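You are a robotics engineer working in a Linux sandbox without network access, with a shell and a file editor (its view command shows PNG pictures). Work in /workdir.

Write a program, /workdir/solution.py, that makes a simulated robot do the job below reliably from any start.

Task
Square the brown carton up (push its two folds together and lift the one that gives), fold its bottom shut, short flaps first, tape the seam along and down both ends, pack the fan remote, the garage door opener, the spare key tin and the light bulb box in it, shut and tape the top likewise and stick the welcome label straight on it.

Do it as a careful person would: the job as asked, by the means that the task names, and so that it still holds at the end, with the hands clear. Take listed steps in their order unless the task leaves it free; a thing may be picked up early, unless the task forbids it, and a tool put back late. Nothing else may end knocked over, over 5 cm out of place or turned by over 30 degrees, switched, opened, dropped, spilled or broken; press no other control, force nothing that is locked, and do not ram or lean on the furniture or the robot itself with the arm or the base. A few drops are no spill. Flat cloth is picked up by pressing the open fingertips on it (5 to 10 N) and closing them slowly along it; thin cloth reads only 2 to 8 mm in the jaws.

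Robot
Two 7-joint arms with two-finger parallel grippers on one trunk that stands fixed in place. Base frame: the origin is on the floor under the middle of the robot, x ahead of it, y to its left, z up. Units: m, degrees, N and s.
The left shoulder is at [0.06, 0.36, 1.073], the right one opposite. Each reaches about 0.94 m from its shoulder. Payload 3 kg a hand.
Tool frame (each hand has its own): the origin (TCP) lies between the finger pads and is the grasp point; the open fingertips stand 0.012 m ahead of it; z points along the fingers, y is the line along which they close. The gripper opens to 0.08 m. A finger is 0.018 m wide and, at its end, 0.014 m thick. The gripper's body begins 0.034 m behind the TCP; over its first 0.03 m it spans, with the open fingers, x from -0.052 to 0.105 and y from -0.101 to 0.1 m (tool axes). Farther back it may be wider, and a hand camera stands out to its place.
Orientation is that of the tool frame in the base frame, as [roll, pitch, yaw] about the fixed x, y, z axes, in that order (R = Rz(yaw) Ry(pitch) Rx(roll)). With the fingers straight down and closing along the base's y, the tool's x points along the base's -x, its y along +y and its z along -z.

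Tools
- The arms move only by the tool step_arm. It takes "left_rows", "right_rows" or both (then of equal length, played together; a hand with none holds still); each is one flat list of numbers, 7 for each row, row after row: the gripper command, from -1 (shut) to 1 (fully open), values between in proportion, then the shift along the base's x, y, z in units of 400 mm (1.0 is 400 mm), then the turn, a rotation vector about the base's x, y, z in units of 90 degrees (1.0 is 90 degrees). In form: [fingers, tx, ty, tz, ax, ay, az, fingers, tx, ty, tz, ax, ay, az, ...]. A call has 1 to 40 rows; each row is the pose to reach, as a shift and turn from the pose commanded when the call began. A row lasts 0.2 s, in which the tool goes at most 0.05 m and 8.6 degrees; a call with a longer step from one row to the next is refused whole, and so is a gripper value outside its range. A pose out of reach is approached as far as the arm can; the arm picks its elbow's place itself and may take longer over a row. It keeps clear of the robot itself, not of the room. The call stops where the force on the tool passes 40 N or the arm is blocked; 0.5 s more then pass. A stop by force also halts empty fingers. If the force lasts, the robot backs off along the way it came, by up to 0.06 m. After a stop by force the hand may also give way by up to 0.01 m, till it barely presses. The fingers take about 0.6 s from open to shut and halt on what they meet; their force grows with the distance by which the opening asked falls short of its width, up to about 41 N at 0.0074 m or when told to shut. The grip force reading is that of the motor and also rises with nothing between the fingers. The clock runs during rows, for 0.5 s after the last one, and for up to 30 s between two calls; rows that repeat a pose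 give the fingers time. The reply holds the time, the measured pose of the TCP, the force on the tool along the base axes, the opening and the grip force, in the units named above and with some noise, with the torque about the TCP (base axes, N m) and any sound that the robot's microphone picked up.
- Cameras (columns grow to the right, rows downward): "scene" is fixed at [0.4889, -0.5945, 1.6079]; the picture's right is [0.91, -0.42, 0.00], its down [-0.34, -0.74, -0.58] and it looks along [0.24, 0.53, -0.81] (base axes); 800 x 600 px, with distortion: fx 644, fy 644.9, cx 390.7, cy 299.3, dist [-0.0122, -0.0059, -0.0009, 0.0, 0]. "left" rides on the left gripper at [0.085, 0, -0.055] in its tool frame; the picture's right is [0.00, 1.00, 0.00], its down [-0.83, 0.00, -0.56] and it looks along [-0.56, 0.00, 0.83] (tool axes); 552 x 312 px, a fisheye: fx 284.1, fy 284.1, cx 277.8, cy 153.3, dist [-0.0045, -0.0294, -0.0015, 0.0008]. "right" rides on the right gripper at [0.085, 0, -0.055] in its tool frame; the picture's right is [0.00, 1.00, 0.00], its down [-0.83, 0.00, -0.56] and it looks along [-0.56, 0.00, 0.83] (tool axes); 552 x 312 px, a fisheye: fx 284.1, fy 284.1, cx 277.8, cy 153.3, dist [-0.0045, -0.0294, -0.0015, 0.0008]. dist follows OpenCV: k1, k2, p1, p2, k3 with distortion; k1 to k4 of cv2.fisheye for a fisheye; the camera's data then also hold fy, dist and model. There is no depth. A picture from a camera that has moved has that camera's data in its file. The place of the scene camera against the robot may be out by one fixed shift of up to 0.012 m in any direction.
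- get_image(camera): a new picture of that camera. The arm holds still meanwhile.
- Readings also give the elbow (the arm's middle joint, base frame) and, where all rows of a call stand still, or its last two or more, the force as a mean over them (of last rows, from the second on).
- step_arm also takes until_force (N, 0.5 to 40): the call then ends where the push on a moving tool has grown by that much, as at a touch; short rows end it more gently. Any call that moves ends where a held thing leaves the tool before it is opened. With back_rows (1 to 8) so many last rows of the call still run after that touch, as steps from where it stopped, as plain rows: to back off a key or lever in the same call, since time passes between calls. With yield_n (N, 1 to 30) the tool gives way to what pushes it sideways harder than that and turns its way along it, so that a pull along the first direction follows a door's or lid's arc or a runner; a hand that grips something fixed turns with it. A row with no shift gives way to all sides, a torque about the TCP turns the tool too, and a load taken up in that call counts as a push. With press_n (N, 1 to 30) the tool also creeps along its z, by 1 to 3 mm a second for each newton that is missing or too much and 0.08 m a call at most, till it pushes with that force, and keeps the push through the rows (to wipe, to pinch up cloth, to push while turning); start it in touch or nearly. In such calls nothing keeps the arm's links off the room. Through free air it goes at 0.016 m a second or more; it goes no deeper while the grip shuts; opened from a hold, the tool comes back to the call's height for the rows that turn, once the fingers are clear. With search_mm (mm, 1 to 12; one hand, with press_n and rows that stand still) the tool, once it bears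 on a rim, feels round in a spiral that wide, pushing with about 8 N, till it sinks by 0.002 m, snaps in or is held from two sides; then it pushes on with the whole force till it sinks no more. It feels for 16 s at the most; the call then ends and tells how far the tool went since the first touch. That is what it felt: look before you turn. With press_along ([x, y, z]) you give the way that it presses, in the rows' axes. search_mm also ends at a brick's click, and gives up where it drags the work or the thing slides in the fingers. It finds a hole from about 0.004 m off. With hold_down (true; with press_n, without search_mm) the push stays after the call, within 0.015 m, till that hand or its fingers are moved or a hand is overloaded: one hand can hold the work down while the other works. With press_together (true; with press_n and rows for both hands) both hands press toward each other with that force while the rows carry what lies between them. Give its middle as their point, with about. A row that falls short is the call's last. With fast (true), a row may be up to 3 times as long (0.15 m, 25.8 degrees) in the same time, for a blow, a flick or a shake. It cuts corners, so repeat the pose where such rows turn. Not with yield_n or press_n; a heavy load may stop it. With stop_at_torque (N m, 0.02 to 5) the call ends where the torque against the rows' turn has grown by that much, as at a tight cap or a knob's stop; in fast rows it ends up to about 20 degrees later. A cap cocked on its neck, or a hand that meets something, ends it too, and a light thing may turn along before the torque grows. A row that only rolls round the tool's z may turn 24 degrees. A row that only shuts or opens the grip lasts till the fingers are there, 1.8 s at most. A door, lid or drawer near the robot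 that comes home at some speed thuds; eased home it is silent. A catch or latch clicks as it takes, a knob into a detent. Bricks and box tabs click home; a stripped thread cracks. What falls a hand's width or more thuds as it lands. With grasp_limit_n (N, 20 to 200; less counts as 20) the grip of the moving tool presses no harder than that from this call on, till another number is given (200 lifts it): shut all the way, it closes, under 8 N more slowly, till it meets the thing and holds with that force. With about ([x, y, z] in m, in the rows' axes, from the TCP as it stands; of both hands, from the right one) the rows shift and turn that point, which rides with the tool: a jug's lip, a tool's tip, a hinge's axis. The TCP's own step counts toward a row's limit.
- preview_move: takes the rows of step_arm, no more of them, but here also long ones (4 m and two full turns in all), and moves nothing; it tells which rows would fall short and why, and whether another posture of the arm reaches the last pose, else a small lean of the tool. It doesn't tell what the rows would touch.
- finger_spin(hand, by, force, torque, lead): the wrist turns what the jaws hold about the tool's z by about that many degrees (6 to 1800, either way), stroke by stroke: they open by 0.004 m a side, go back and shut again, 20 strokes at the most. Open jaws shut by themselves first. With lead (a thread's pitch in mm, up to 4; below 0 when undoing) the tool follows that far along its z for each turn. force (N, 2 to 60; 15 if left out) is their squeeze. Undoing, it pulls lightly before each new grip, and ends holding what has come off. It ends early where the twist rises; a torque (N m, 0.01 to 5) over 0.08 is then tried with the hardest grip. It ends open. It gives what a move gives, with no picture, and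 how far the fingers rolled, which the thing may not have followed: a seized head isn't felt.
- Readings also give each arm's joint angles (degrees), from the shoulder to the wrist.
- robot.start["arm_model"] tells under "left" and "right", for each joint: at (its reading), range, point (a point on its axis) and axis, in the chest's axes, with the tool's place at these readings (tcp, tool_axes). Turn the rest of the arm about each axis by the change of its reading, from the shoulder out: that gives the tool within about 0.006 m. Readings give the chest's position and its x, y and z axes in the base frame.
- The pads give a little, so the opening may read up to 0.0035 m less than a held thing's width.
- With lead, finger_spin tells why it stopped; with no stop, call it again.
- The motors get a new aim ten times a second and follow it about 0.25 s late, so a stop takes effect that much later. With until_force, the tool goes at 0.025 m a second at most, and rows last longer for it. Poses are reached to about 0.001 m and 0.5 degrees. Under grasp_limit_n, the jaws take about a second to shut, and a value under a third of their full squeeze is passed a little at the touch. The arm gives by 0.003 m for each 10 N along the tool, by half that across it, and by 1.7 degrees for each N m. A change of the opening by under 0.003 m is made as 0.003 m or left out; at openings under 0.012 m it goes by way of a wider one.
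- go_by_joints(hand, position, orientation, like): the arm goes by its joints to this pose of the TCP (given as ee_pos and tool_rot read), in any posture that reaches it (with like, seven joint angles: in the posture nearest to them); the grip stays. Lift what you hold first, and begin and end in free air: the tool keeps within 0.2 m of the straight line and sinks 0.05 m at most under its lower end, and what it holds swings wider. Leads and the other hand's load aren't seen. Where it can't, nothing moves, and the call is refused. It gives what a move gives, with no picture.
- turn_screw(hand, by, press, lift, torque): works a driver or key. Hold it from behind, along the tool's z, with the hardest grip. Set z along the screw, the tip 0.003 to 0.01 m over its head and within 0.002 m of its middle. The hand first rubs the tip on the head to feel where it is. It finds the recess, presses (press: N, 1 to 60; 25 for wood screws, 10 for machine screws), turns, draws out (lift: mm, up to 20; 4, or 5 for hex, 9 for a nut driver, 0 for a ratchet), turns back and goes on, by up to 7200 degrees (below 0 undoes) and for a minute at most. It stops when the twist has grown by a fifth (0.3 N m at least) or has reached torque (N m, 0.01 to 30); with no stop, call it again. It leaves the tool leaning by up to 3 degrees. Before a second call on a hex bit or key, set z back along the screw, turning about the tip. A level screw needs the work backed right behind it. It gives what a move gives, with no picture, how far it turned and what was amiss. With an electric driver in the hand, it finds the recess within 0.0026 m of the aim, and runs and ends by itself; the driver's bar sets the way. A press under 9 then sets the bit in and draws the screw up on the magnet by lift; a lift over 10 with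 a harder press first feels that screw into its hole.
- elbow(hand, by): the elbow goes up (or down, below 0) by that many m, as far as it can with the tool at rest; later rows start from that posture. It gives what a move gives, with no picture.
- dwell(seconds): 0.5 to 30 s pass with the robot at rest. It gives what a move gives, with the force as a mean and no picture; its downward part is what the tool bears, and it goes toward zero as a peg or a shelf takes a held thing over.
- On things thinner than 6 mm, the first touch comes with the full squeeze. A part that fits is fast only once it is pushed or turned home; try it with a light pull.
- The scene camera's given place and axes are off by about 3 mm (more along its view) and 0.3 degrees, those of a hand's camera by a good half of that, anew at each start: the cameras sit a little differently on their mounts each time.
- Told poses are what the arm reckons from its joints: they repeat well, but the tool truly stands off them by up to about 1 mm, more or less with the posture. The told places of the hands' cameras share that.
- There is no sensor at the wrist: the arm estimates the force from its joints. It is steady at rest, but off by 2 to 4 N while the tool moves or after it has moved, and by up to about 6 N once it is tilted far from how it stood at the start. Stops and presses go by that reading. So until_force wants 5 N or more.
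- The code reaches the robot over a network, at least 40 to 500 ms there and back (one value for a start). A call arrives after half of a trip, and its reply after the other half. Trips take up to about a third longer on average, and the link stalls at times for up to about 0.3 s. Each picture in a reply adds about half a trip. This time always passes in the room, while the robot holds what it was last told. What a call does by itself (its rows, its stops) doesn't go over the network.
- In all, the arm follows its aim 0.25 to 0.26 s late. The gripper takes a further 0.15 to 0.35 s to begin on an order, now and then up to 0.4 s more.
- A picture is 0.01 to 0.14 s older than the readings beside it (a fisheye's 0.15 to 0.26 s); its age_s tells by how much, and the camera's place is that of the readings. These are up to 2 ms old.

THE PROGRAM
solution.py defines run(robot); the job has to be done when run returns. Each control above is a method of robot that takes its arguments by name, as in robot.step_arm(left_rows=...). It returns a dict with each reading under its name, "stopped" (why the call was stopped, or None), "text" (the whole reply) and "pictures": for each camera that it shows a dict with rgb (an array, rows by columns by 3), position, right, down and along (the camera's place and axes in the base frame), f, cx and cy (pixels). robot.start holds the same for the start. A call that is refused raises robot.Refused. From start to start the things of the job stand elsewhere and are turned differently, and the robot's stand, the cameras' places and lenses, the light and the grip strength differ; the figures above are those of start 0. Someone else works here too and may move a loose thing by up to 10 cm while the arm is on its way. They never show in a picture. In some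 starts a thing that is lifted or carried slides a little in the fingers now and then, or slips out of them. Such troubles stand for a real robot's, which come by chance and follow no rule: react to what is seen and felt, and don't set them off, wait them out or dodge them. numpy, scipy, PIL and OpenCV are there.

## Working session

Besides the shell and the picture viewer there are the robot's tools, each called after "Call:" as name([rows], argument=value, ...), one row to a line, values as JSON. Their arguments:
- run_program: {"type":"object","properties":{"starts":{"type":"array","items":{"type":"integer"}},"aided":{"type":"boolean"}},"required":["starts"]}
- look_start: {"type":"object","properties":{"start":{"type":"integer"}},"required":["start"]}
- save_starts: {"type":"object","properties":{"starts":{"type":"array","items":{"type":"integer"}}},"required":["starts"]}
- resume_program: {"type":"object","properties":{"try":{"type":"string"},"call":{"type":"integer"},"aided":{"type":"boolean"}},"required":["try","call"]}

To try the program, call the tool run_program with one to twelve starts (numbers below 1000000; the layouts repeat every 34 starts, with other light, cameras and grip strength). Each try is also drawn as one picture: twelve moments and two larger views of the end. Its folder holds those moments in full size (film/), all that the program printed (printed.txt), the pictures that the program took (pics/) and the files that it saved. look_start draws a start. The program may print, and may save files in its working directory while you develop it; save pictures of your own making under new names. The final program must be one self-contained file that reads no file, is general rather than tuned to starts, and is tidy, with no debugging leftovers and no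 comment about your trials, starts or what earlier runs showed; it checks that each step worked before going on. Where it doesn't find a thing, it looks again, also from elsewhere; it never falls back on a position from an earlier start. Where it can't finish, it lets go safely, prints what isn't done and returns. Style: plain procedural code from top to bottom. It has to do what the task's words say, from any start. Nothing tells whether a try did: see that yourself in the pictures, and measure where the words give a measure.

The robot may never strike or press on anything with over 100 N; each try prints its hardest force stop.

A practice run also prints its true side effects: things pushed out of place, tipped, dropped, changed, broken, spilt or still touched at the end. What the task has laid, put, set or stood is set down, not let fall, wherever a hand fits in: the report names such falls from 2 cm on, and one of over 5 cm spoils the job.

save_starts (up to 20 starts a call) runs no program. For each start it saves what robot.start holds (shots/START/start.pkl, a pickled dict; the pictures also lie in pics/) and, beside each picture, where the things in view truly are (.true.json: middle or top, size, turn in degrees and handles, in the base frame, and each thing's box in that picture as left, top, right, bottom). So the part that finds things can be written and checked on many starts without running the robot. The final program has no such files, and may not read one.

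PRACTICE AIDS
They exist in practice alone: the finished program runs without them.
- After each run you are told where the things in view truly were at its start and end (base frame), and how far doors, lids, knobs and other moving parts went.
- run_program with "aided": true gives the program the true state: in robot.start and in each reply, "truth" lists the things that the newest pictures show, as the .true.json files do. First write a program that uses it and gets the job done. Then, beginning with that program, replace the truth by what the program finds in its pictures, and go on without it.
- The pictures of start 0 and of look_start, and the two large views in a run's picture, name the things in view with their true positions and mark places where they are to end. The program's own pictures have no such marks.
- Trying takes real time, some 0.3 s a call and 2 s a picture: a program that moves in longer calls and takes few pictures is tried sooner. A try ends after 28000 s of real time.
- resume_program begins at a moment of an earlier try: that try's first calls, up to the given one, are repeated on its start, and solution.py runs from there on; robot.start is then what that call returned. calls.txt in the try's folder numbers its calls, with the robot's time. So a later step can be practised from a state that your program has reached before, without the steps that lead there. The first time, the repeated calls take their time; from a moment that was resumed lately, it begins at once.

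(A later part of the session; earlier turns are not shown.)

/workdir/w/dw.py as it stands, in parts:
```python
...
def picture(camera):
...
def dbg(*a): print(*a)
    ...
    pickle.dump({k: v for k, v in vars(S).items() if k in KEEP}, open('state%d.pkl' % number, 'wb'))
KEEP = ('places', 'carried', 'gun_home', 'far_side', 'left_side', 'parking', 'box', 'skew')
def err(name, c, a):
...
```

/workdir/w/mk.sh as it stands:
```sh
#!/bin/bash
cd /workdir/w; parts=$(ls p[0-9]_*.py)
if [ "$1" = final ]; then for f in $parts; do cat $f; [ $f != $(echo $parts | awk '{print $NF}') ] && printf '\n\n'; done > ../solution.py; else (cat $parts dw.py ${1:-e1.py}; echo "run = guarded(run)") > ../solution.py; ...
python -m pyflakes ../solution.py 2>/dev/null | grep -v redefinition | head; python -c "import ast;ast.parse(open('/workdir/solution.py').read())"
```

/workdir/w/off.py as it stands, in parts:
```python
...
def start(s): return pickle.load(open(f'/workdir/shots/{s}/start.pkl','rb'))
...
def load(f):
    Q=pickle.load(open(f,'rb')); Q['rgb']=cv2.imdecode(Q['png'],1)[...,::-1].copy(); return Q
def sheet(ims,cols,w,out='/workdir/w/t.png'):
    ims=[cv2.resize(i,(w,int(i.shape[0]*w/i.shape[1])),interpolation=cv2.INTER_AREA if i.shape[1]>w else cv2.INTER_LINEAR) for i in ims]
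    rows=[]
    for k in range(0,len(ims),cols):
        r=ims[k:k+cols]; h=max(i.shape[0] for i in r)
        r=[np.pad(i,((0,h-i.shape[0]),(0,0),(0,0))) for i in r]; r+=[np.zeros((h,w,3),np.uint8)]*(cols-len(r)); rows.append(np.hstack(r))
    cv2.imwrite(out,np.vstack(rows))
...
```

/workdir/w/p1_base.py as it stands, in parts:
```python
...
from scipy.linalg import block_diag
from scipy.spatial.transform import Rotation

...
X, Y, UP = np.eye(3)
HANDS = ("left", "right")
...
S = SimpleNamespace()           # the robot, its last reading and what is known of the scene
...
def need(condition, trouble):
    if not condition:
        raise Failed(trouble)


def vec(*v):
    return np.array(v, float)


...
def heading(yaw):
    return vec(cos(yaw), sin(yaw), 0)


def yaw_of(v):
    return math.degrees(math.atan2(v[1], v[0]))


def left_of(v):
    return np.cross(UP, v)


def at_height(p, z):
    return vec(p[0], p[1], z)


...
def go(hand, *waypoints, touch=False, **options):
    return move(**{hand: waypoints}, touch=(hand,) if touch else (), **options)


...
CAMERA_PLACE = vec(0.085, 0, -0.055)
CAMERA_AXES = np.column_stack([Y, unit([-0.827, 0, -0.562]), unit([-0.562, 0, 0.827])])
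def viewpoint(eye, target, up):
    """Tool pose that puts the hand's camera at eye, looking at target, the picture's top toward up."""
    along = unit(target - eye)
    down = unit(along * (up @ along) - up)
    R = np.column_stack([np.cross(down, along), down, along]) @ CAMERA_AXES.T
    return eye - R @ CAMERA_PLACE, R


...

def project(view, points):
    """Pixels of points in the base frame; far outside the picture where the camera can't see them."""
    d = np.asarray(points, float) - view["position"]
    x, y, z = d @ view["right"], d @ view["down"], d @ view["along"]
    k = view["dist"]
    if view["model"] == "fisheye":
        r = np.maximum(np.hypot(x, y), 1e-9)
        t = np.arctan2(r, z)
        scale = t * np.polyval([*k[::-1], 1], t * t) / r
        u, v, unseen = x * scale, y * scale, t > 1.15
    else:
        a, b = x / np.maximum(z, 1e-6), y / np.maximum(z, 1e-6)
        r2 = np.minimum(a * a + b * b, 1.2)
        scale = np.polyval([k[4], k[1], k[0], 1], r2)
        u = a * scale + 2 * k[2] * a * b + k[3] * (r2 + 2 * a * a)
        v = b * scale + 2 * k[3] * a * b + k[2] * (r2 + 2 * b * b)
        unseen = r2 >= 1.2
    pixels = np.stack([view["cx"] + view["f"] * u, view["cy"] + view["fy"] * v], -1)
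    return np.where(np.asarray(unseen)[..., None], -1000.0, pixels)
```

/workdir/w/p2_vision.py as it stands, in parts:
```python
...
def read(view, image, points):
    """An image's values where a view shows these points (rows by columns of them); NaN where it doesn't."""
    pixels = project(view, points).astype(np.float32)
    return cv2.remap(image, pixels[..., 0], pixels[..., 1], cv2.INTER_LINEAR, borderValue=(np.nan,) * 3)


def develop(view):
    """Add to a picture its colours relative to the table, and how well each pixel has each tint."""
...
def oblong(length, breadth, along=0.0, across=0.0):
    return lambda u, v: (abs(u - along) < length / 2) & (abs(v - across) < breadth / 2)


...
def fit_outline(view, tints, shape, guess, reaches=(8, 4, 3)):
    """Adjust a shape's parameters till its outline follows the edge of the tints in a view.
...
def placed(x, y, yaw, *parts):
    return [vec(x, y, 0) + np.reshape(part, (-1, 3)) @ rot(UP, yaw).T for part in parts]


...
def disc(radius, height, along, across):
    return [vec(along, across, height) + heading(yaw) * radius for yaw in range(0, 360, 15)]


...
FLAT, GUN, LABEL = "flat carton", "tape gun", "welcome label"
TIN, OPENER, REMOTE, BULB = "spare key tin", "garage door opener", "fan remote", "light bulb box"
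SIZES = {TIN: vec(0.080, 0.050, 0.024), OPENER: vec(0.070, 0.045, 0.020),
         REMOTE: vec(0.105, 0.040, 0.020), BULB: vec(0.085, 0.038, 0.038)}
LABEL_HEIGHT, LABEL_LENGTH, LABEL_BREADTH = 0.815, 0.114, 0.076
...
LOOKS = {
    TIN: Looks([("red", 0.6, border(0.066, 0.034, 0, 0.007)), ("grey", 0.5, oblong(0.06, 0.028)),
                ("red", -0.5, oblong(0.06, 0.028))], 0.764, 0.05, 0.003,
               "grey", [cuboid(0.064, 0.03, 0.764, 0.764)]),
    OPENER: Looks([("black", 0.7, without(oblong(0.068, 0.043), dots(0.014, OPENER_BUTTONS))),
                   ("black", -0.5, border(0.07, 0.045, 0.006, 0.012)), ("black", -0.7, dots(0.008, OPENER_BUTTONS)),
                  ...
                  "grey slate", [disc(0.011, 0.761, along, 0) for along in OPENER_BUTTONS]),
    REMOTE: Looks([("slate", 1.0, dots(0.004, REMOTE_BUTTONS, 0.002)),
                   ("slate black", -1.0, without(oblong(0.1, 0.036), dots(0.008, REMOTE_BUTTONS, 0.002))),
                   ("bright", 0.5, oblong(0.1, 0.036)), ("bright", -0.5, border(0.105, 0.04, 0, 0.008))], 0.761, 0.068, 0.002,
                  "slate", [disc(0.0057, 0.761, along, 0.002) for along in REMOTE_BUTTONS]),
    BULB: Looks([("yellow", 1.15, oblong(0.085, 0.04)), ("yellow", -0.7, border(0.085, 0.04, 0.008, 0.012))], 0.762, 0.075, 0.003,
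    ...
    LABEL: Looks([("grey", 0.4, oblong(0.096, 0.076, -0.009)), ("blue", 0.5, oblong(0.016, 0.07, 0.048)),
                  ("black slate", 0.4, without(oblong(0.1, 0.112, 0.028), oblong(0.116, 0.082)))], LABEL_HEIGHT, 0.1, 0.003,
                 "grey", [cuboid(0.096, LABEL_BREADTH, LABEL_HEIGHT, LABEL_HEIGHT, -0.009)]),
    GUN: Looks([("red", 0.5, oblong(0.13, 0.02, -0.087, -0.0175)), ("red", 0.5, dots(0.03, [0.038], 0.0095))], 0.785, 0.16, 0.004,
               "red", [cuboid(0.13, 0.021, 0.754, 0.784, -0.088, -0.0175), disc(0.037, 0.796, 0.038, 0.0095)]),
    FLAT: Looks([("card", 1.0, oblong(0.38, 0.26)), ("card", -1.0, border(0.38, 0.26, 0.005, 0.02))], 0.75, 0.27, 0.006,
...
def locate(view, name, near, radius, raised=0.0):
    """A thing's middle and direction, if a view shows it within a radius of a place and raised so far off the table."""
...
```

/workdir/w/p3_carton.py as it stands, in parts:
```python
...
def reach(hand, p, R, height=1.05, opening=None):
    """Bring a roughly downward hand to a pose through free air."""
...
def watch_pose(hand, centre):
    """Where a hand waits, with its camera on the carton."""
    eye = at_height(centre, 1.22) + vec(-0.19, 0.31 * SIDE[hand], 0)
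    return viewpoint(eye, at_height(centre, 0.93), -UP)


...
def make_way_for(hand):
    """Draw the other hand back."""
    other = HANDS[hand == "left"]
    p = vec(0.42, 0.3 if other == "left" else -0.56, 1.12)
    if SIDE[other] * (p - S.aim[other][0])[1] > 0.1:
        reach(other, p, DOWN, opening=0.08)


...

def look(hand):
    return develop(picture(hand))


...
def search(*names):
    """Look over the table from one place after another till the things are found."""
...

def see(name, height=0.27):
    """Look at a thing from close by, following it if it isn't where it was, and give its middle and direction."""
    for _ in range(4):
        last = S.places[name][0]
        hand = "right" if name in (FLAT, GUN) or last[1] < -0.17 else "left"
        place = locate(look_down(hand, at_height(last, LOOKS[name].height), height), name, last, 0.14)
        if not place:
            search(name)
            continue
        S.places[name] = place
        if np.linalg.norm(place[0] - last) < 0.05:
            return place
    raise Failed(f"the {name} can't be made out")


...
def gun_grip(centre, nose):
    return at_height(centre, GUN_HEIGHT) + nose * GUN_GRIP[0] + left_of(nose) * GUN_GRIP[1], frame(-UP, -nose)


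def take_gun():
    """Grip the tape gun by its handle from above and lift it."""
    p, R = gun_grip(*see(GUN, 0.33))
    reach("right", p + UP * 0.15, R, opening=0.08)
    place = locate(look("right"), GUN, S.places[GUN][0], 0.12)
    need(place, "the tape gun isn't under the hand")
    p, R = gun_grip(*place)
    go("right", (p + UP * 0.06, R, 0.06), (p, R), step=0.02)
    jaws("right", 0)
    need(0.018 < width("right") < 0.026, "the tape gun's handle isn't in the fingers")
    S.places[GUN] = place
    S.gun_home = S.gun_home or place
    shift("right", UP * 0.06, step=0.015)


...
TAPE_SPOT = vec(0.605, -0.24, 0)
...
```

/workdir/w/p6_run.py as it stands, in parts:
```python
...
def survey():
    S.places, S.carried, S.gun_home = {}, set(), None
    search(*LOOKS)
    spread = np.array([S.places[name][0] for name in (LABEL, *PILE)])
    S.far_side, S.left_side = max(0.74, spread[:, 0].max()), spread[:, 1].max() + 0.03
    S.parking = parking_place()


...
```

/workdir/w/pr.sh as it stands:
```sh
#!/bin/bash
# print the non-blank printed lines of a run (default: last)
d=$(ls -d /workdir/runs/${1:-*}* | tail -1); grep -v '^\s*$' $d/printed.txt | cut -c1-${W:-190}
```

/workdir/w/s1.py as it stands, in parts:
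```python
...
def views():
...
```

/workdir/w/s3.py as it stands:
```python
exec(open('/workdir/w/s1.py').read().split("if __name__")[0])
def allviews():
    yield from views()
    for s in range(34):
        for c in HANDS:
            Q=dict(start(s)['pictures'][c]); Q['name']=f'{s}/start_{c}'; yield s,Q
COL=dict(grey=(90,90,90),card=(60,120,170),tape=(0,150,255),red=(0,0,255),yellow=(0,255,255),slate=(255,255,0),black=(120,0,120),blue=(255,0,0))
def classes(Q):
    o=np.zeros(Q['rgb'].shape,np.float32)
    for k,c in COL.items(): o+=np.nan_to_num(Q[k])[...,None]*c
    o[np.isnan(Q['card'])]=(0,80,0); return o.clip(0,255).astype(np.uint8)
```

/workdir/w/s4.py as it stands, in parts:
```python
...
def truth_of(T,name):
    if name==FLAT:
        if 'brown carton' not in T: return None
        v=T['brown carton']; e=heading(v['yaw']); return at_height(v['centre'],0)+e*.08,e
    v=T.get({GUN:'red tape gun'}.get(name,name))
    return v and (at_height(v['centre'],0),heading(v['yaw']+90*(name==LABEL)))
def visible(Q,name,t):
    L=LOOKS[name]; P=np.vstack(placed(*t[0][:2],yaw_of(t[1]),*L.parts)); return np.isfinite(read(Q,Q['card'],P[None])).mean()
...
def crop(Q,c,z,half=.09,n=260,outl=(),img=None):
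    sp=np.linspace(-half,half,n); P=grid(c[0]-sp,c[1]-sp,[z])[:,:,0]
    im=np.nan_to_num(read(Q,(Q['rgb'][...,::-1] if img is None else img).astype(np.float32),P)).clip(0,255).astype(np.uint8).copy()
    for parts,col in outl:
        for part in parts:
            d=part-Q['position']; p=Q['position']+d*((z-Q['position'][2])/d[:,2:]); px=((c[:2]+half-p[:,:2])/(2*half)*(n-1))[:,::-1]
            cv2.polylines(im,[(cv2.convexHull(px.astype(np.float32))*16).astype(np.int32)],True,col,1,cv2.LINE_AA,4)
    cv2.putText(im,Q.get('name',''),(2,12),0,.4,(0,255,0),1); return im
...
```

```bash
cd /workdir; w/pr.sh 073_start41; echo; w/pr.sh 073_start53 | grep -v '^  pic\|^   carton' | tail -n +22
```

```text
===== 0 finding the things t0 call 0
  pic 1 left
   locate fan remote sure 1.00 [0.5922 0.0656] 21.9 err [-3.8  2.6] -0.1 z0.750 tilt 0
   locate flat carton sure 0.24 [ 0.6194 -0.1771] -88.6 err [-6.4 48.8] -0.6
   locate garage door opener sure 0.96 [0.545  0.1701] -149.8 err [-3.   1.1] 0.2 z0.750 tilt 0
   locate light bulb box sure 0.99 [0.652  0.1862] -135.5 err [-2.   0.2] -0.5 z0.759 tilt 0
   locate spare key tin sure 0.93 [0.726  0.0672] -86.4 err [-4.   1.2] -0.4 z0.752 tilt 0
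   locate tape gun sure 0.05 [ 0.7189 -0.0432] -84.7 err [ 54.9 444.8] 88.3
   locate welcome label sure 0.71 [0.805  0.1313] 0.0 err [-4.   1.3] 0.0
  pic 2 right
   locate flat carton sure 0.91 [ 0.6232 -0.2329] -88.1 err [-2.6 -7. ] -0.1
   locate tape gun sure 0.98 [ 0.6594 -0.4919] 7.0 err [-4.6 -3.9] -0.0
  pic 3 right
===== 1 putting the tape gun aside t15 call 8
  pic 4 right
   locate tape gun sure 0.99 [ 0.6593 -0.4933] 7.1 err [-4.7 -5.3] 0.1
  pic 5 right
   locate tape gun sure 0.97 [ 0.6589 -0.493 ] 7.1 err [-5.1 -5. ] 0.1
  pic 6 right
   locate tape gun sure 0.59 [ 0.6724 -0.4925] 6.8 err [ 8.4 -4.5] -0.2
the tape gun isn't under the hand; trying again
FAILED Failed("the tape gun isn't under the hand") ['bring_gun:697', 'take_gun:672', 'need:28']
 t23 |l [0.42, 0.3, 1.12] F[-1.4, 0.6, -1.1] w0.0799 |r [0.621, -0.515, 0.918] F[0.1, 0.4, -0.4] w0.0799
  q [6, -35, 3, 145, 2, 70, 8] [-8, 18, -8, 120, 3, 43, -24]
  pic 7 right
   locate tape gun sure 0.98 [ 0.6598 -0.493 ] 7.2 err [-4.2 -5. ] 0.2
  pic 8 right
   locate tape gun sure 0.97 [ 0.6587 -0.4927] 7.0 err [-5.3 -4.7] 0.0
  pic 9 right
   locate tape gun sure 0.57 [ 0.6725 -0.4921] 6.9 err [ 8.5 -4.1] -0.1
the tape gun isn't under the hand; trying again
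FAILED Failed("the tape gun isn't under the hand") ['bring_gun:697', 'take_gun:672', 'need:28']
 t36 |l [0.42, 0.3, 1.12] F[0.0, 0.9, -1.8] w0.0799 |r [0.622, -0.515, 0.919] F[-0.2, 0.1, 0.8] w0.0799
  q [6, -35, 3, 145, 2, 70, 8] [-8, 17, -7, 120, 3, 43, -25]
  pic 10 right
   locate tape gun sure 0.98 [ 0.6594 -0.493 ] 7.0 err [-4.6 -5. ] 0.0
  pic 11 right
   locate tape gun sure 0.98 [ 0.6591 -0.493 ] 7.1 err [-4.9 -5. ] 0.1
  pic 12 right
   locate tape gun sure 0.57 [ 0.6729 -0.4922] 6.8 err [ 8.9 -4.2] -0.2
FAILED Failed("the tape gun isn't under the hand") ['<lambda>:1294', 'attempt:585', 'bring_gun:697', 'take_gun:672', 'need:28']
 t49 |l [0.42, 0.3, 1.12] F[0.0, 1.0, -1.1] w0.0799 |r [0.622, -0.516, 0.919] F[-0.8, 1.0, 1.6] w0.0799
  q [6, -35, 3, 145, 2, 70, 8] [-9, 18, -7, 120, 3, 43, -25]
Stopped: the tape gun isn't under the hand. Not done: putting the tape gun aside, squaring the carton up, shutting and taping the bottom, packing the spare key tin, packing the garage door o

100 t92 |l [0.623, -0.12, 0.754] F[0.7, 13.0, -0.6] w0.0399 |r [0.606, -0.339, 0.916] F[0.1, -14.2, 5.3] w0.08
133 t101 |l [0.631, 0.051, 1.04] F[-0.1, -0.9, 1.3] w0.0399 |r [0.611, -0.256, 0.88] F[0.5, 2.2, 2.9] w0.08
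BOX [ 0.6104 -0.3149] yaw -93.8 skew -1.5 err [75.9 -5.9] 0.2 true skew -1.9  bbf=0 btf=0 bw=88.1 lbf=0 lw=91.9 rbf=0 rtf=-0 rw=91.9
===== 3 shutting and taping the bottom t118 call 56
   err [-1. -0. -1.] [-1.  0.  0.]  q [15, 50, 26, 95, 105, 44, -6] [-4, 43, -32, 111, 81, 106, -11]
   err [ 2.  6. -0.] [ 1. -5.  0.]  q [17, 52, 26, 90, 105, 41, -5] [-1, 41, -31, 114, 82, 102, -11]
   err [ 3.  5. -1.] [ 0. -5.  0.]  q [19, 65, 21, 64, 75, 64, 110] [-6, 55, -31, 84, 75, 122, 87]
   err [3. 5. 4.] [ 1. -6.  3.]  q [19, 65, 21, 64, 75, 64, 110] [-6, 56, -30, 84, 75, 122, 86]
   err [0. 0. 0.] [ 1. -0. -0.]  q [14, 46, 21, 84, 79, 56, 75] [-7, 45, -34, 90, 73, 119, 56]
BOX [ 0.5957 -0.3232] yaw -94.2 skew -0.5 err [-5.6 -3.1] -0.2 true skew -0.4  bbf=0 bw=89.6 fbf=0.1 lbf=0.3 ltf=0 lw=90.4 rbf=0 rtf=-0 rw=90.4
short t160 |l [0.611, -0.24, 0.907] F[-2.1, -4.8, 8.0] w0.0
short t170 |r [0.601, -0.408, 0.906] F[0.2, 3.4, 8.9] w0.0
BOX [ 0.5945 -0.3282] yaw -94.3 skew 0.1 err [-5.7 -3.1] -0.3 true skew 0.3  bbf=0 bw=90.3 fbf=0.1 lbf=90.9 lw=89.7 rbf=90.5 rtf=-0 rw=89.7
pinch t187 |r [0.513, -0.322, 0.988] F[0.4, 0.9, 0.6] w0.0032
BOX [ 0.6004 -0.2433] yaw -0.5 skew 2.7 err [-6.4 -2.8] 0.5 true skew 2.4  bbf=0 bw=92.4 fbf=-0.1 lbf=90.8 lw=87.6 rbf=90.3
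pinch t208 |l [0.504, -0.161, 0.992] F[-3.7, -0.1, 2.6] w0.0029
pinch t225 |l [0.502, -0.324, 0.992] F[-3.0, -0.2, 1.6] w0.0032
BOX [ 0.6006 -0.2453] yaw -0.0 skew 2.7 err [-4.8 -2.8] -0.0 true skew 2.4  bbf=40.3 bw=92.4 fbf=40.5 lbf=90.7 lw=87.6 rbf=90.2
   locate tape gun sure 0.99 [ 0.661  -0.7974] 0.3 err [-9.   3.6] 0.3
   locate tape gun sure 0.88 [ 0.6598 -0.8009] -0.4 err [-10.2   0.1] -0.4
  q [21, -35, -10, 144, -6, 71, 15] [-37, 36, 5, 91, 67, 114, 49]
shut t288 |l [0.539, -0.247, 0.938] F[-0.4, 0.2, 19.4] w0.0275
  q [60, 43, -5, 80, -39, 48, -89] [-18, 44, 15, 81, 77, 91, 57]
feel 0.0026 t295 |l [0.539, -0.246, 0.938] F[-1.7, 0.6, 19.7] w0.0275 |r [0.759, -0.245, 1.052] F[4.9, -0.9, -4.6] w0.0221
run t297 |r [0.756, -0.246, 1.087] F[3.6, 0.1, -4.4] w0.0223
run t300 |r [0.739, -0.246, 1.117] F[5.1, -0.8, -0.7] w0.0235
feel -0.0468 t304 |l [0.539, -0.246, 0.938] F[-2.1, 0.9, 19.9] w0.0275 |r [0.739, -0.246, 1.072] F[5.6, -1.1, -5.8] w0.0239
FAILED Failed("the tape gun's roller doesn't meet the carton") ['shut_bottom:1274', 'tape:1261', 'tape_seam:990', 'feel:972', 'need:28']
 t304 |l [0.539, -0.246, 0.938] F[-2.1, 0.9, 19.9] w0.0275 |r [0.739, -0.246, 1.072] F[5.6, -1.1, -5.8] w0.0239
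  q [60, 43, -5, 80, -39, 49, -89] [-20, 37, 16, 90, 78, 91, 54]
   STOP stopped in row 4 (right hand): the force on the tool changed by as much as was asked; the commanded pose now lies on the row's line, as far along as t
Stopped: the tape gun's roller doesn't meet the carton. Not done: shutting and taping the bottom, packing the spare key tin, packing the garage door opener, packing the fan remote, packing t
```

```bash
cd /workdir; cat > /tmp/a.py <<'E'
exec(open('/workdir/w/s4.py').read())
R={}
for s,Q in allviews():
    develop(Q); T=tru(s)
    for name in (TIN,OPENER,REMOTE,LABEL):
        t=truth_of(T,name)
        if not t or visible(Q,name,t)<1: continue
        L=LOOKS[name]; v,q=fit_outline(Q,L.tints,lambda x,y,w:placed(x,y,w,*L.parts),(*t[0][:2],yaw_of(t[1])),(6,4,3,3))
        if q>.75: R.setdefault((s,Q['name'].split('_')[-1]),[]).append((at_height(t[0],L.height),vec(*v[:2],L.height),Q))
rows=[]
for k,r in R.items():
    for t,e,Q in r: rows.append((*(project(Q,e)-project(Q,t)),*(project(Q,t)-(Q['cx'],Q['cy'])),np.linalg.norm(t-Q['position'])))
A=np.array(rows); print(len(A),'mean px',A[:,:2].mean(0),'sd',A[:,:2].std(0)); 
print('regress on 1,u,v/100,1/d',np.linalg.lstsq(np.column_stack([np.ones(len(A)),A[:,2:4]/100,1/A[:,4]]),A[:,:2],rcond=None)[0].T)
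from scipy.optimize import least_squares
for k,r in R.items():
    if len(r)<12: continue
    def res(p):
        o=[]
        for t,e,Q in r:
            M=np.column_stack([Q['right'],Q['down'],Q['along']]); N=M@Rotation.from_rotvec(np.radians(p[3:6])).as_matrix()
            W={**Q,'position':Q['position']+M@p[:3]/1e3,'right':N[:,0],'down':N[:,1],'along':N[:,2]}
            o+=list(project(W,t)-project(Q,e))
        return np.array(o)
    f=least_squares(res,np.zeros(6)); print(k,len(r),f.x.round(2),'rms %.2f -> %.2f'%(np.sqrt((res(np.zeros(6))**2).mean()),np.sqrt((f.fun**2).mean())))
ims=[load(f'/workdir/runs/073_start41/v00{k}_right.pkl')['rgb'][...,::-1] for k in (4,6)]+[cv2.imread(f) for f in sorted(glob.glob('/workdir/runs/073_start53/film/*'))[-4:]]
sheet(ims,2,700)
E
python /tmp/a.py 2>&1 | grep -v -i warn
```

```text
382 mean px [-0.5402 -0.8324] sd [1.2267 1.3447]
regress on 1,u,v/100,1/d [[-0.9429 -0.072  -0.0138  0.1639]
 [-0.9844 -0.0164 -0.      0.0618]]
(1, 'left') 22 [-6.4  -2.77  0.81 -0.34  0.85  0.09] rms 0.96 -> 0.60
(12, 'left') 19 [ 0.14 -0.63  3.74 -0.48  0.06 -0.04] rms 1.84 -> 0.83
(17, 'left') 17 [ 0.05 -1.9  -0.89 -0.04  0.19 -0.05] rms 1.47 -> 0.47
(24, 'left') 20 [-2.96 -1.69 -3.31 -0.31  0.45 -0.11] rms 0.73 -> 0.37
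(26, 'left') 26 [ 2.13  1.3   0.23 -0.13 -0.13 -0.09] rms 1.43 -> 0.32
(3, 'left') 16 [-1.71 -0.36  1.18 -0.23  0.49  0.01] rms 1.44 -> 1.06
(30, 'left') 20 [-1.59  0.93 -0.94 -0.22  0.18 -0.21] rms 1.73 -> 0.90
(5, 'left') 15 [-0.64  1.72 -0.34 -0.05  0.3  -0.01] rms 1.60 -> 0.65
(6, 'left') 18 [ 1.28  0.77 -1.94  0.14  0.07 -0.43] rms 1.26 -> 0.64
```

View /workdir/w/t.png

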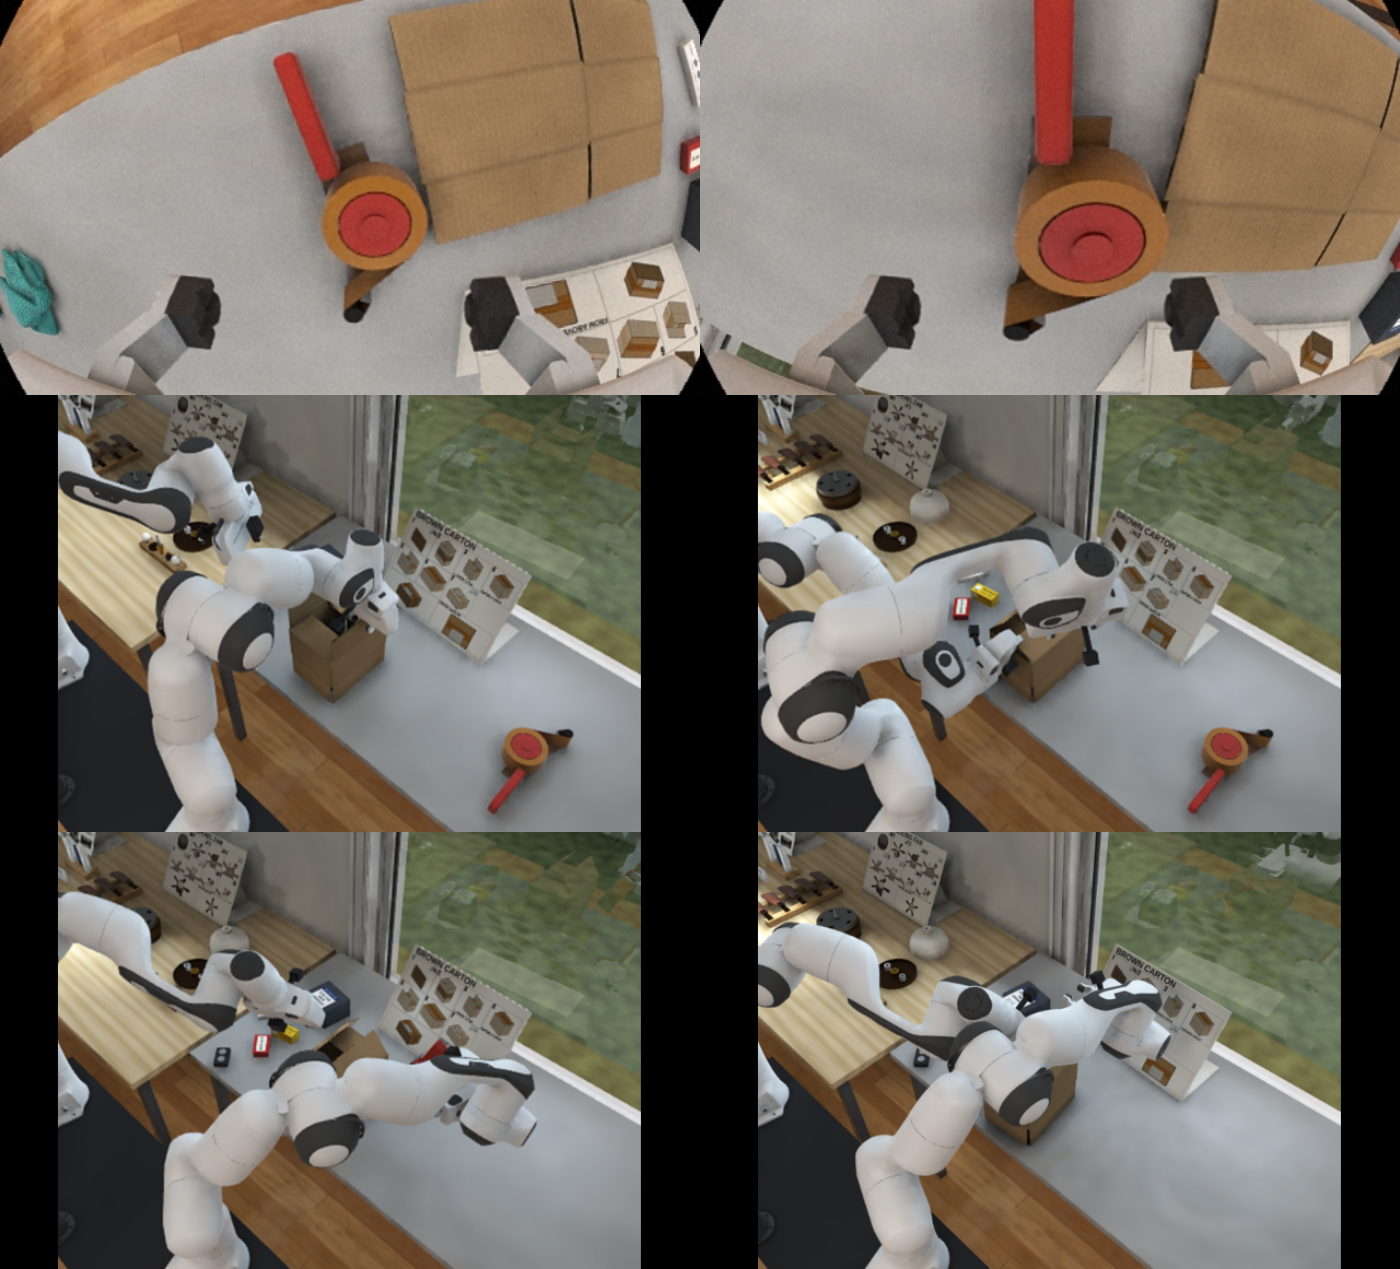

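```bash
cd /workdir; w/pr.sh 073_start53 | grep 'locate\|carton \[' | grep -v 'sure 0.[0-4]' | cut -c1-150; cat > /tmp/a.py <<'E'
exec(open('/workdir/w/s4.py').read())
ims=[]
for f in sorted(glob.glob('/workdir/runs/073_start53/v0*right.pkl')):
    Q=load(f)
    if 'red tape gun' in Q['truth'] and np.linalg.norm(Q['position']-Q['truth']['red tape gun']['centre'])<.45:
        develop(Q); t=truth_of(Q['truth'],GUN); Q['name']=f[-14:]
        ims.append(crop(Q,t[0],.79,.17,500,outl=[(placed(*t[0][:2],yaw_of(t[1]),*LOOKS[GUN].parts),(255,0,0))]))
sheet(ims[-6:],3,500)
E
python /tmp/a.py 2>&1 | grep -v -i warn
```

```text
   locate fan remote sure 0.96 [0.721  0.1754] -26.0 err [-2.  -0.6] 0.0 z0.750 tilt 0
   locate garage door opener sure 0.98 [0.4755 0.1365] -138.2 err [-2.5 -1.5] -0.2 z0.750 tilt 0
   locate light bulb box sure 0.98 [0.6773 0.0651] -81.6 err [-1.7 -1.9] 0.4 z0.759 tilt 0
   locate spare key tin sure 0.96 [0.5904 0.0806] -137.2 err [-2.6 -1.4] -0.2 z0.752 tilt 0
   locate welcome label sure 1.09 [0.8185 0.0499] -10.1 err [-2.5 -1.1] -0.1
   locate flat carton sure 0.95 [ 0.6355 -0.2156] -82.1 err [-8.3 -3.2] 0.9
   locate tape gun sure 0.98 [ 0.6811 -0.5394] -1.0 err [-9.9  0.6] 1.0
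   locate tape gun sure 0.98 [ 0.6829 -0.5397] -1.1 err [-8.1  0.3] 0.9
   locate tape gun sure 0.97 [ 0.6823 -0.5394] -1.0 err [-8.7  0.6] 1.0
   locate tape gun sure 0.88 [ 0.6806 -0.5397] -1.7 err [-10.4   0.3] 0.3
   locate tape gun sure 0.99 [ 0.6603 -0.7974] 0.3 err [-9.7  3.6] 0.3
   locate flat carton sure 0.95 [ 0.6377 -0.2169] -82.1 err [-6.  -4.5] 0.9
   locate flat carton sure 0.95 [ 0.6025 -0.377 ] -93.8 err [-8.9 -2.2] 0.2
   carton [  0.6121  -0.3124 -93.901   -4.1754] [  0.6086  -0.3174 -93.7229   1.1714] [0.77 0.79]
   carton [  0.598   -0.3189 -94.1811  -1.3247] [  0.5934  -0.3275 -94.1564   0.361 ] [0.94 0.77]
   carton [  0.5968  -0.3239 -94.4407  -0.2885] [  0.5923  -0.3325 -94.1533   0.5702] [0.92 0.83]
   carton [ 0.6027 -0.2379 -0.7434  2.4158] [ 0.5982 -0.2488 -0.1892  3.0069] [0.88 0.84]
   carton [ 0.603  -0.24   -0.0505  2.8169] [ 0.5982 -0.2506  0.0355  2.5445] [0.89 0.86]
   locate tape gun sure 0.99 [ 0.661  -0.7974] 0.3 err [-9.   3.6] 0.3
   locate tape gun sure 0.88 [ 0.6598 -0.8009] -0.4 err [-10.2   0.1] -0.4
```

View /workdir/w/t.png

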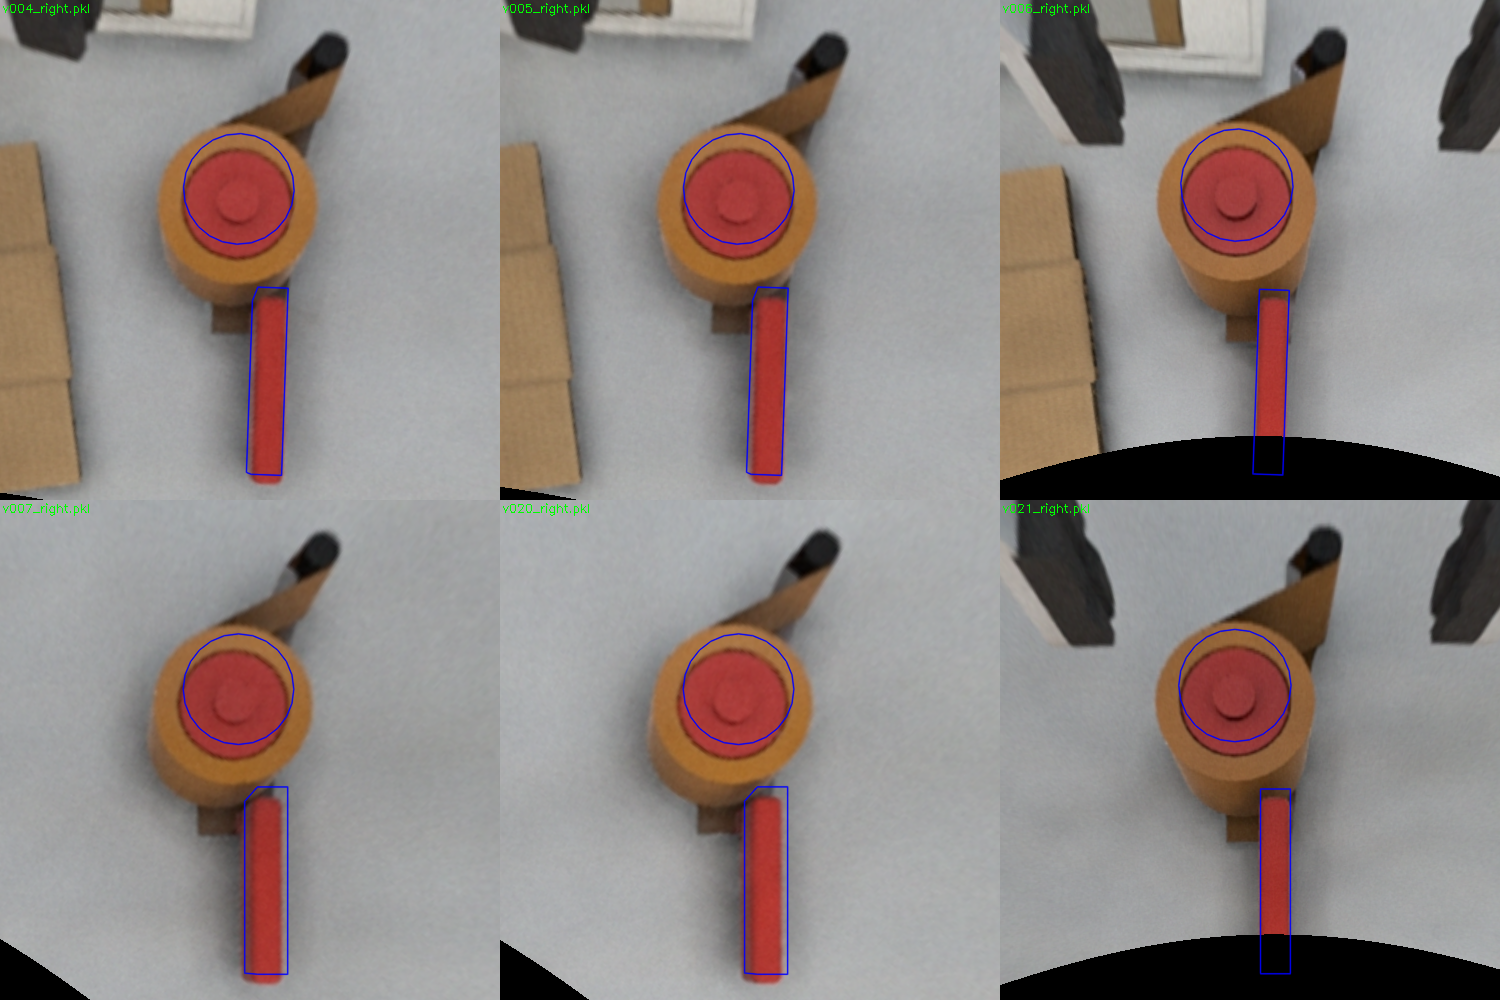

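```bash
cd /workdir; python - <<'E'
s=open('w/p1_base.py').read()
s=s.replace('''    pixels = np.stack([view["cx"] + view["f"] * u, view["cy"] + view["fy"] * v], -1)''','''    pixels = np.stack([view["cx"] + view["f"] * u, view["cy"] + view["fy"] * v], -1) - 0.5''')
s=s.replace('''def project(''','''def remounted(view, offset):
    """A view with its camera shifted (mm) and turned (degrees) along and about its own axes."""
    axes = np.column_stack([view["right"], view["down"], view["along"]])
    right, down, along = (axes @ Rotation.from_rotvec(offset[3:], degrees=True).as_matrix()).T
    return {**view, "position": view["position"] + axes @ offset[:3] / 1000, "right": right, "down": down, "along": along}


def project(''').replace("from scipy.spatial","from scipy.optimize import least_squares\nfrom scipy.spatial")
open('w/p1_base.py','w').write(s)
E
cat > /tmp/a.py <<'E'
exec(open('/workdir/w/s4.py').read())
base=dict(start(0)['pictures']['left'])
def cam(p,R):
    A=R@CAMERA_AXES; return {**base,'position':p+R@CAMERA_PLACE,'right':A[:,0],'down':A[:,1],'along':A[:,2]}
def upright(t,h,yaw,tilt=0): return cam(*viewpoint(t+heading(yaw)*h*math.tan(math.radians(34-tilt))+UP*h,t,heading(yaw)))
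def vis(v,p):
    u=project(v,p)-(v['cx'],v['cy']); return abs(u[0])<230 and -130<u[1] and (u[1]<45 or abs(u[0])<55 and u[1]<130)
def ground(v,px,z,p):
    return least_squares(lambda q: project(v,vec(*q,z))-px,p[:2]).x
def test(poses):
    out=[]
    for s in range(0,34,3):
        T=tru(s); P=[at_height(T[n]['centre'],LOOKS[n].height) for n in (LABEL,TIN,OPENER,REMOTE,BULB)]; c=at_height(np.mean(P,0),.76); c[0]=min(c[0],.68)
        V=[(h,upright(c,*a)) for h,*a in poses]
        def res(x): return np.concatenate([(project(remounted(v,x[6*h:6*h+6]),p+vec(*x[12+2*i:14+2*i],0)/1e3)-project(v,p))/.6 for h,v in V for i,p in enumerate(P) if vis(v,p)]+[x[:12]/np.tile([2.5]*3+[.22]*3,2),x[12:]/100])
        J=np.array([res(e*1e-3)/1e-3 for e in np.eye(22)]).T; C=np.linalg.inv(J.T@J); C0=np.diag(np.tile([2.5]*3+[.22]*3,2)**2)
        row=[]
        for h,v,p in ((0,cam(*watch_pose('left',TAPE_SPOT)),at_height(TAPE_SPOT,.83)),(1,cam(*watch_pose('right',TAPE_SPOT)),at_height(TAPE_SPOT,.83)),(1,upright(vec(.66,-.8,.78),.33,160,12),vec(.66,-.8,.78)),(0,upright(vec(.7,.1,.76),.27,160,12),vec(.7,.1,.76))):
            G=np.array([(ground(remounted(v,e*.1),project(v,p),p[2],p)-p[:2])*1e4 for e in np.eye(6)]).T
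            row+=[np.sqrt(np.trace(G@C0[:6,:6]@G.T)),np.sqrt(np.trace(G@C[6*h:6*h+6,6*h:6*h+6]@G.T))]
        out.append(row)
    print(poses,np.mean(out,0).round(1),np.max(out,0)[1::2].round(1))
test([(0,.44,160,12),(0,.3,90),(0,.3,270),(1,.3,270),(1,.42,200,10)])
test([(0,.44,160,12),(0,.25,90),(0,.38,270),(1,.25,270),(1,.42,200,0),(1,.3,180,25)])
test([(0,.44,160,12),(0,.25,90),(0,.38,270),(0,.3,180,-10),(1,.25,270),(1,.4,270,-10),(1,.3,180,25)])
test([(0,.44,160,12),(0,.25,90),(0,.38,270),(0,.3,90,-12),(0,.25,270,15),(1,.25,270),(1,.4,270,-10),(1,.3,180,25),(1,.4,200,0)])
E
python /tmp/a.py 2>&1 | grep -v -i warn
```

```text
[(0, 0.44, 160, 12), (0, 0.3, 90), (0, 0.3, 270), (1, 0.3, 270), (1, 0.42, 200, 10)] [5.5 0.9 5.5 1.  4.2 0.5 4.  0.5] [0.9 1.  0.6 0.5]
[(0, 0.44, 160, 12), (0, 0.25, 90), (0, 0.38, 270), (1, 0.25, 270), (1, 0.42, 200, 0), (1, 0.3, 180, 25)] [5.5 0.8 5.5 0.9 4.2 0.4 4.  0.5] [0.8 0.9 0.5 0.6]
[(0, 0.44, 160, 12), (0, 0.25, 90), (0, 0.38, 270), (0, 0.3, 180, -10), (1, 0.25, 270), (1, 0.4, 270, -10), (1, 0.3, 180, 25)] [5.5 0.8 5.5 0.8 4.2 0.4 4.  0.5] [0.8 0.9 0.5 0.5]
[(0, 0.44, 160, 12), (0, 0.25, 90), (0, 0.38, 270), (0, 0.3, 90, -12), (0, 0.25, 270, 15), (1, 0.25, 270), (1, 0.4, 270, -10), (1, 0.3, 180, 25), (1, 0.4, 200, 0)] [5.5 0.7 5.5 0.7 4.2 0.3 4.  0.3] [0.7 0.7 0.4 0.4]
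```

```bash
cd /workdir; python - <<'E'
s=open('w/p3_carton.py').read()
s=s.replace('''    return develop(picture(hand))
''','''    return develop(remounted(picture(hand), S.mounts[hand]))
''')
s=s.replace('''def see(name, height''','''def calibrate():
    """Find how each hand's camera really sits, from how the small things appear from several sides."""
    names = [LABEL, *SIZES]
    marks = np.array([at_height(S.places[name][0], LOOKS[name].height) for name in names])
    target, sightings = vec(min(marks[:, 0].mean(), 0.68), marks[:, 1].mean(), 0.76), []
    for hand, height, yaw, back in CALIBRATION_VIEWS:
        make_way_for(hand)
        reach(hand, *viewpoint(target + heading(yaw) * back + UP * height, target, heading(yaw)), height=1.0)
        view = look(hand)
        for k, name in enumerate(names):
            place = locate(view, name, marks[k], 0.02)
            if place:
                sightings.append((HANDS.index(hand), view, k, project(view, at_height(place[0], marks[k, 2]))))

    def misses(unknowns):
        mounts, points = unknowns[:12].reshape(2, 6), marks + unknowns[12:].reshape(-1, 2) @ (X, Y) / 1000
        pixels = [project(remounted(view, mounts[h]), points[k]) - seen for h, view, k, seen in sightings]
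        return np.concatenate([*pixels, *mounts / np.repeat((5, 0.45), 3), unknowns[12:] / 50])

    unknowns = least_squares(misses, np.zeros(12 + 2 * len(names)), loss="soft_l1", f_scale=0.7).x
    unknowns = least_squares(misses, unknowns, loss="cauchy").x
    S.mounts = dict(zip(HANDS, unknowns[:12].reshape(2, 6)))
    dbg('MOUNTS', *unknowns[:12].reshape(2, 6).round(2), len(sightings), np.percentile(abs(misses(unknowns)[:2 * len(sightings)]), [50, 90, 100]).round(2))
    for name, by in zip(names, unknowns[12:].reshape(-1, 2)):
        S.places[name] = S.places[name][0] + vec(*by, 0) / 1000, S.places[name][1]; dbg('    ', name, err(name, *S.places[name]))


def see(name, height''')
s=s.replace('''

def look(hand)''','''# The hand, and its camera's height over the things, bearing from them and level distance.
CALIBRATION_VIEWS = [("left", 0.42, 160, 0.17), ("left", 0.28, 90, 0.17), ("left", 0.36, 270, 0.22),
                     ("right", 0.28, 270, 0.17), ("right", 0.42, 200, 0.26), ("right", 0.32, 190, 0.1)]


def look(hand)''',1)
s=s.replace('''    p, R = gun_grip(*see(GUN, 0.33))
    reach("right", p + UP * 0.15, R, opening=0.08)
    place = locate(look("right"), GUN, S.places[GUN][0], 0.12)
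    need(place, "the tape gun isn't under the hand")
    p, R = gun_grip(*place)
    go("right", (p + UP * 0.06, R, 0.06), (p, R), step=0.02)
''','''    place = see(GUN, 0.3)
    p, R = gun_grip(*place)
    reach("right", p + UP * 0.06, R, height=0.9, opening=0.06)
    go("right", (p,), step=0.015)
''').replace("    S.places[GUN] = place\n    S.gun_home","    S.gun_home").replace("see(GUN, 0.33)","see(GUN, 0.3)")
open('w/p3_carton.py','w').write(s)
s=open('w/p6_run.py').read()
s=s.replace('''    search(*LOOKS)
''','''    S.mounts = {hand: np.zeros(6) for hand in HANDS}
    search(*LOOKS)
    calibrate()
''')
open('w/p6_run.py','w').write(s)
s=open('w/dw.py').read().replace("KEEP = ('places',","KEEP = ('mounts', 'places',"); open('w/dw.py','w').write(s)
E
cat > /tmp/a.py <<'E'
exec(open('/workdir/w/s4.py').read())
N=[TIN,OPENER,REMOTE,LABEL,BULB]; R=[]; keys={}
for s,Q in views():
    if 'left' not in Q['name'] or '/v0' in Q['name']: continue
    develop(Q); T=tru(s)
    for k,name in enumerate(N):
        t=truth_of(T,name)
        if not t or visible(Q,name,t)<1: continue
        L=LOOKS[name]; v,q=fit_outline(Q,L.tints,lambda x,y,w:placed(x,y,w,*L.parts),(*t[0][:2],yaw_of(t[1])),(6,4,3,3))
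        if q>.7: R.append((keys.setdefault(s,len(keys)),k,at_height(t[0],L.height),t[1],project(Q,vec(*v[:2],L.height)),{a:Q[a] for a in Q if not hasattr(Q[a],'shape') or Q[a].size<10}))
def res(x):
    F=x[:15].reshape(5,3)/1e3; M=x[15:].reshape(-1,6)
    return np.concatenate([project(remounted(Q,M[s]),p+F[k]@np.array([e,left_of(e),UP]))-px for s,k,p,e,px,Q in R]+[(M/np.repeat((5,.45),3)).ravel()])
f=least_squares(res,np.zeros(15+6*len(keys)),loss='soft_l1',f_scale=.7)
print(f.x[:15].reshape(5,3).round(2)); print(f.x[15:].reshape(-1,6).round(2)); r=f.fun[:2*len(R)].reshape(-1,2)
for k in range(5): print(N[k],np.sqrt((r[[x[1]==k for x in R]]**2).mean()).round(2))
E
python /tmp/a.py 2>&1 | grep -v -i warn
```

```text
[[ 0.51 -0.18  0.27]
 [ 0.1  -0.16  0.22]
 [-0.15  0.96 -0.12]
 [-0.87 -0.18  1.62]
 [ 0.49 -0.19  0.78]]
[[-5.3  -3.96  0.06 -0.35  0.58  0.02]
 [ 0.55 -0.22  3.34 -0.36 -0.13 -0.12]
 [-0.19 -1.04 -1.05  0.16  0.11 -0.02]
 [-4.   -0.39 -3.26 -0.05  0.5  -0.02]
 [ 2.17  3.16  0.15  0.18 -0.28 -0.02]
 [-1.44 -0.32  0.61 -0.11  0.36  0.06]
 [-4.21  1.52 -0.71 -0.02  0.67 -0.06]
 [-1.2   2.33 -0.27  0.1   0.34  0.02]
 [ 2.24  0.51 -1.75  0.15 -0.18 -0.31]]
spare key tin 0.53
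garage door opener 0.53
fan remote 0.58
welcome label 0.4
light bulb box 0.56
```

```bash
cd /workdir; python - <<'E'
s=open('w/p2_vision.py').read()
s=s.replace("REMOTE_BUTTONS, 0.002)","REMOTE_BUTTONS, 0.003)").replace("along, 0.002) for","along, 0.003) for")
s=s.replace("oblong(0.116, 0.082)))], LABEL_HEIGHT,","oblong(0.116, 0.082)))], 0.816,").replace("LABEL_BREADTH, LABEL_HEIGHT, LABEL_HEIGHT, -0.009)","LABEL_BREADTH, 0.816, 0.816, -0.0095)")
s=s.replace("disc(0.037, 0.796, 0.038, 0.0095)","disc(0.037, 0.795, 0.036, 0.0095)")
open('w/p2_vision.py','w').write(s)
E
w/mk.sh
```

```text
(no output)
```

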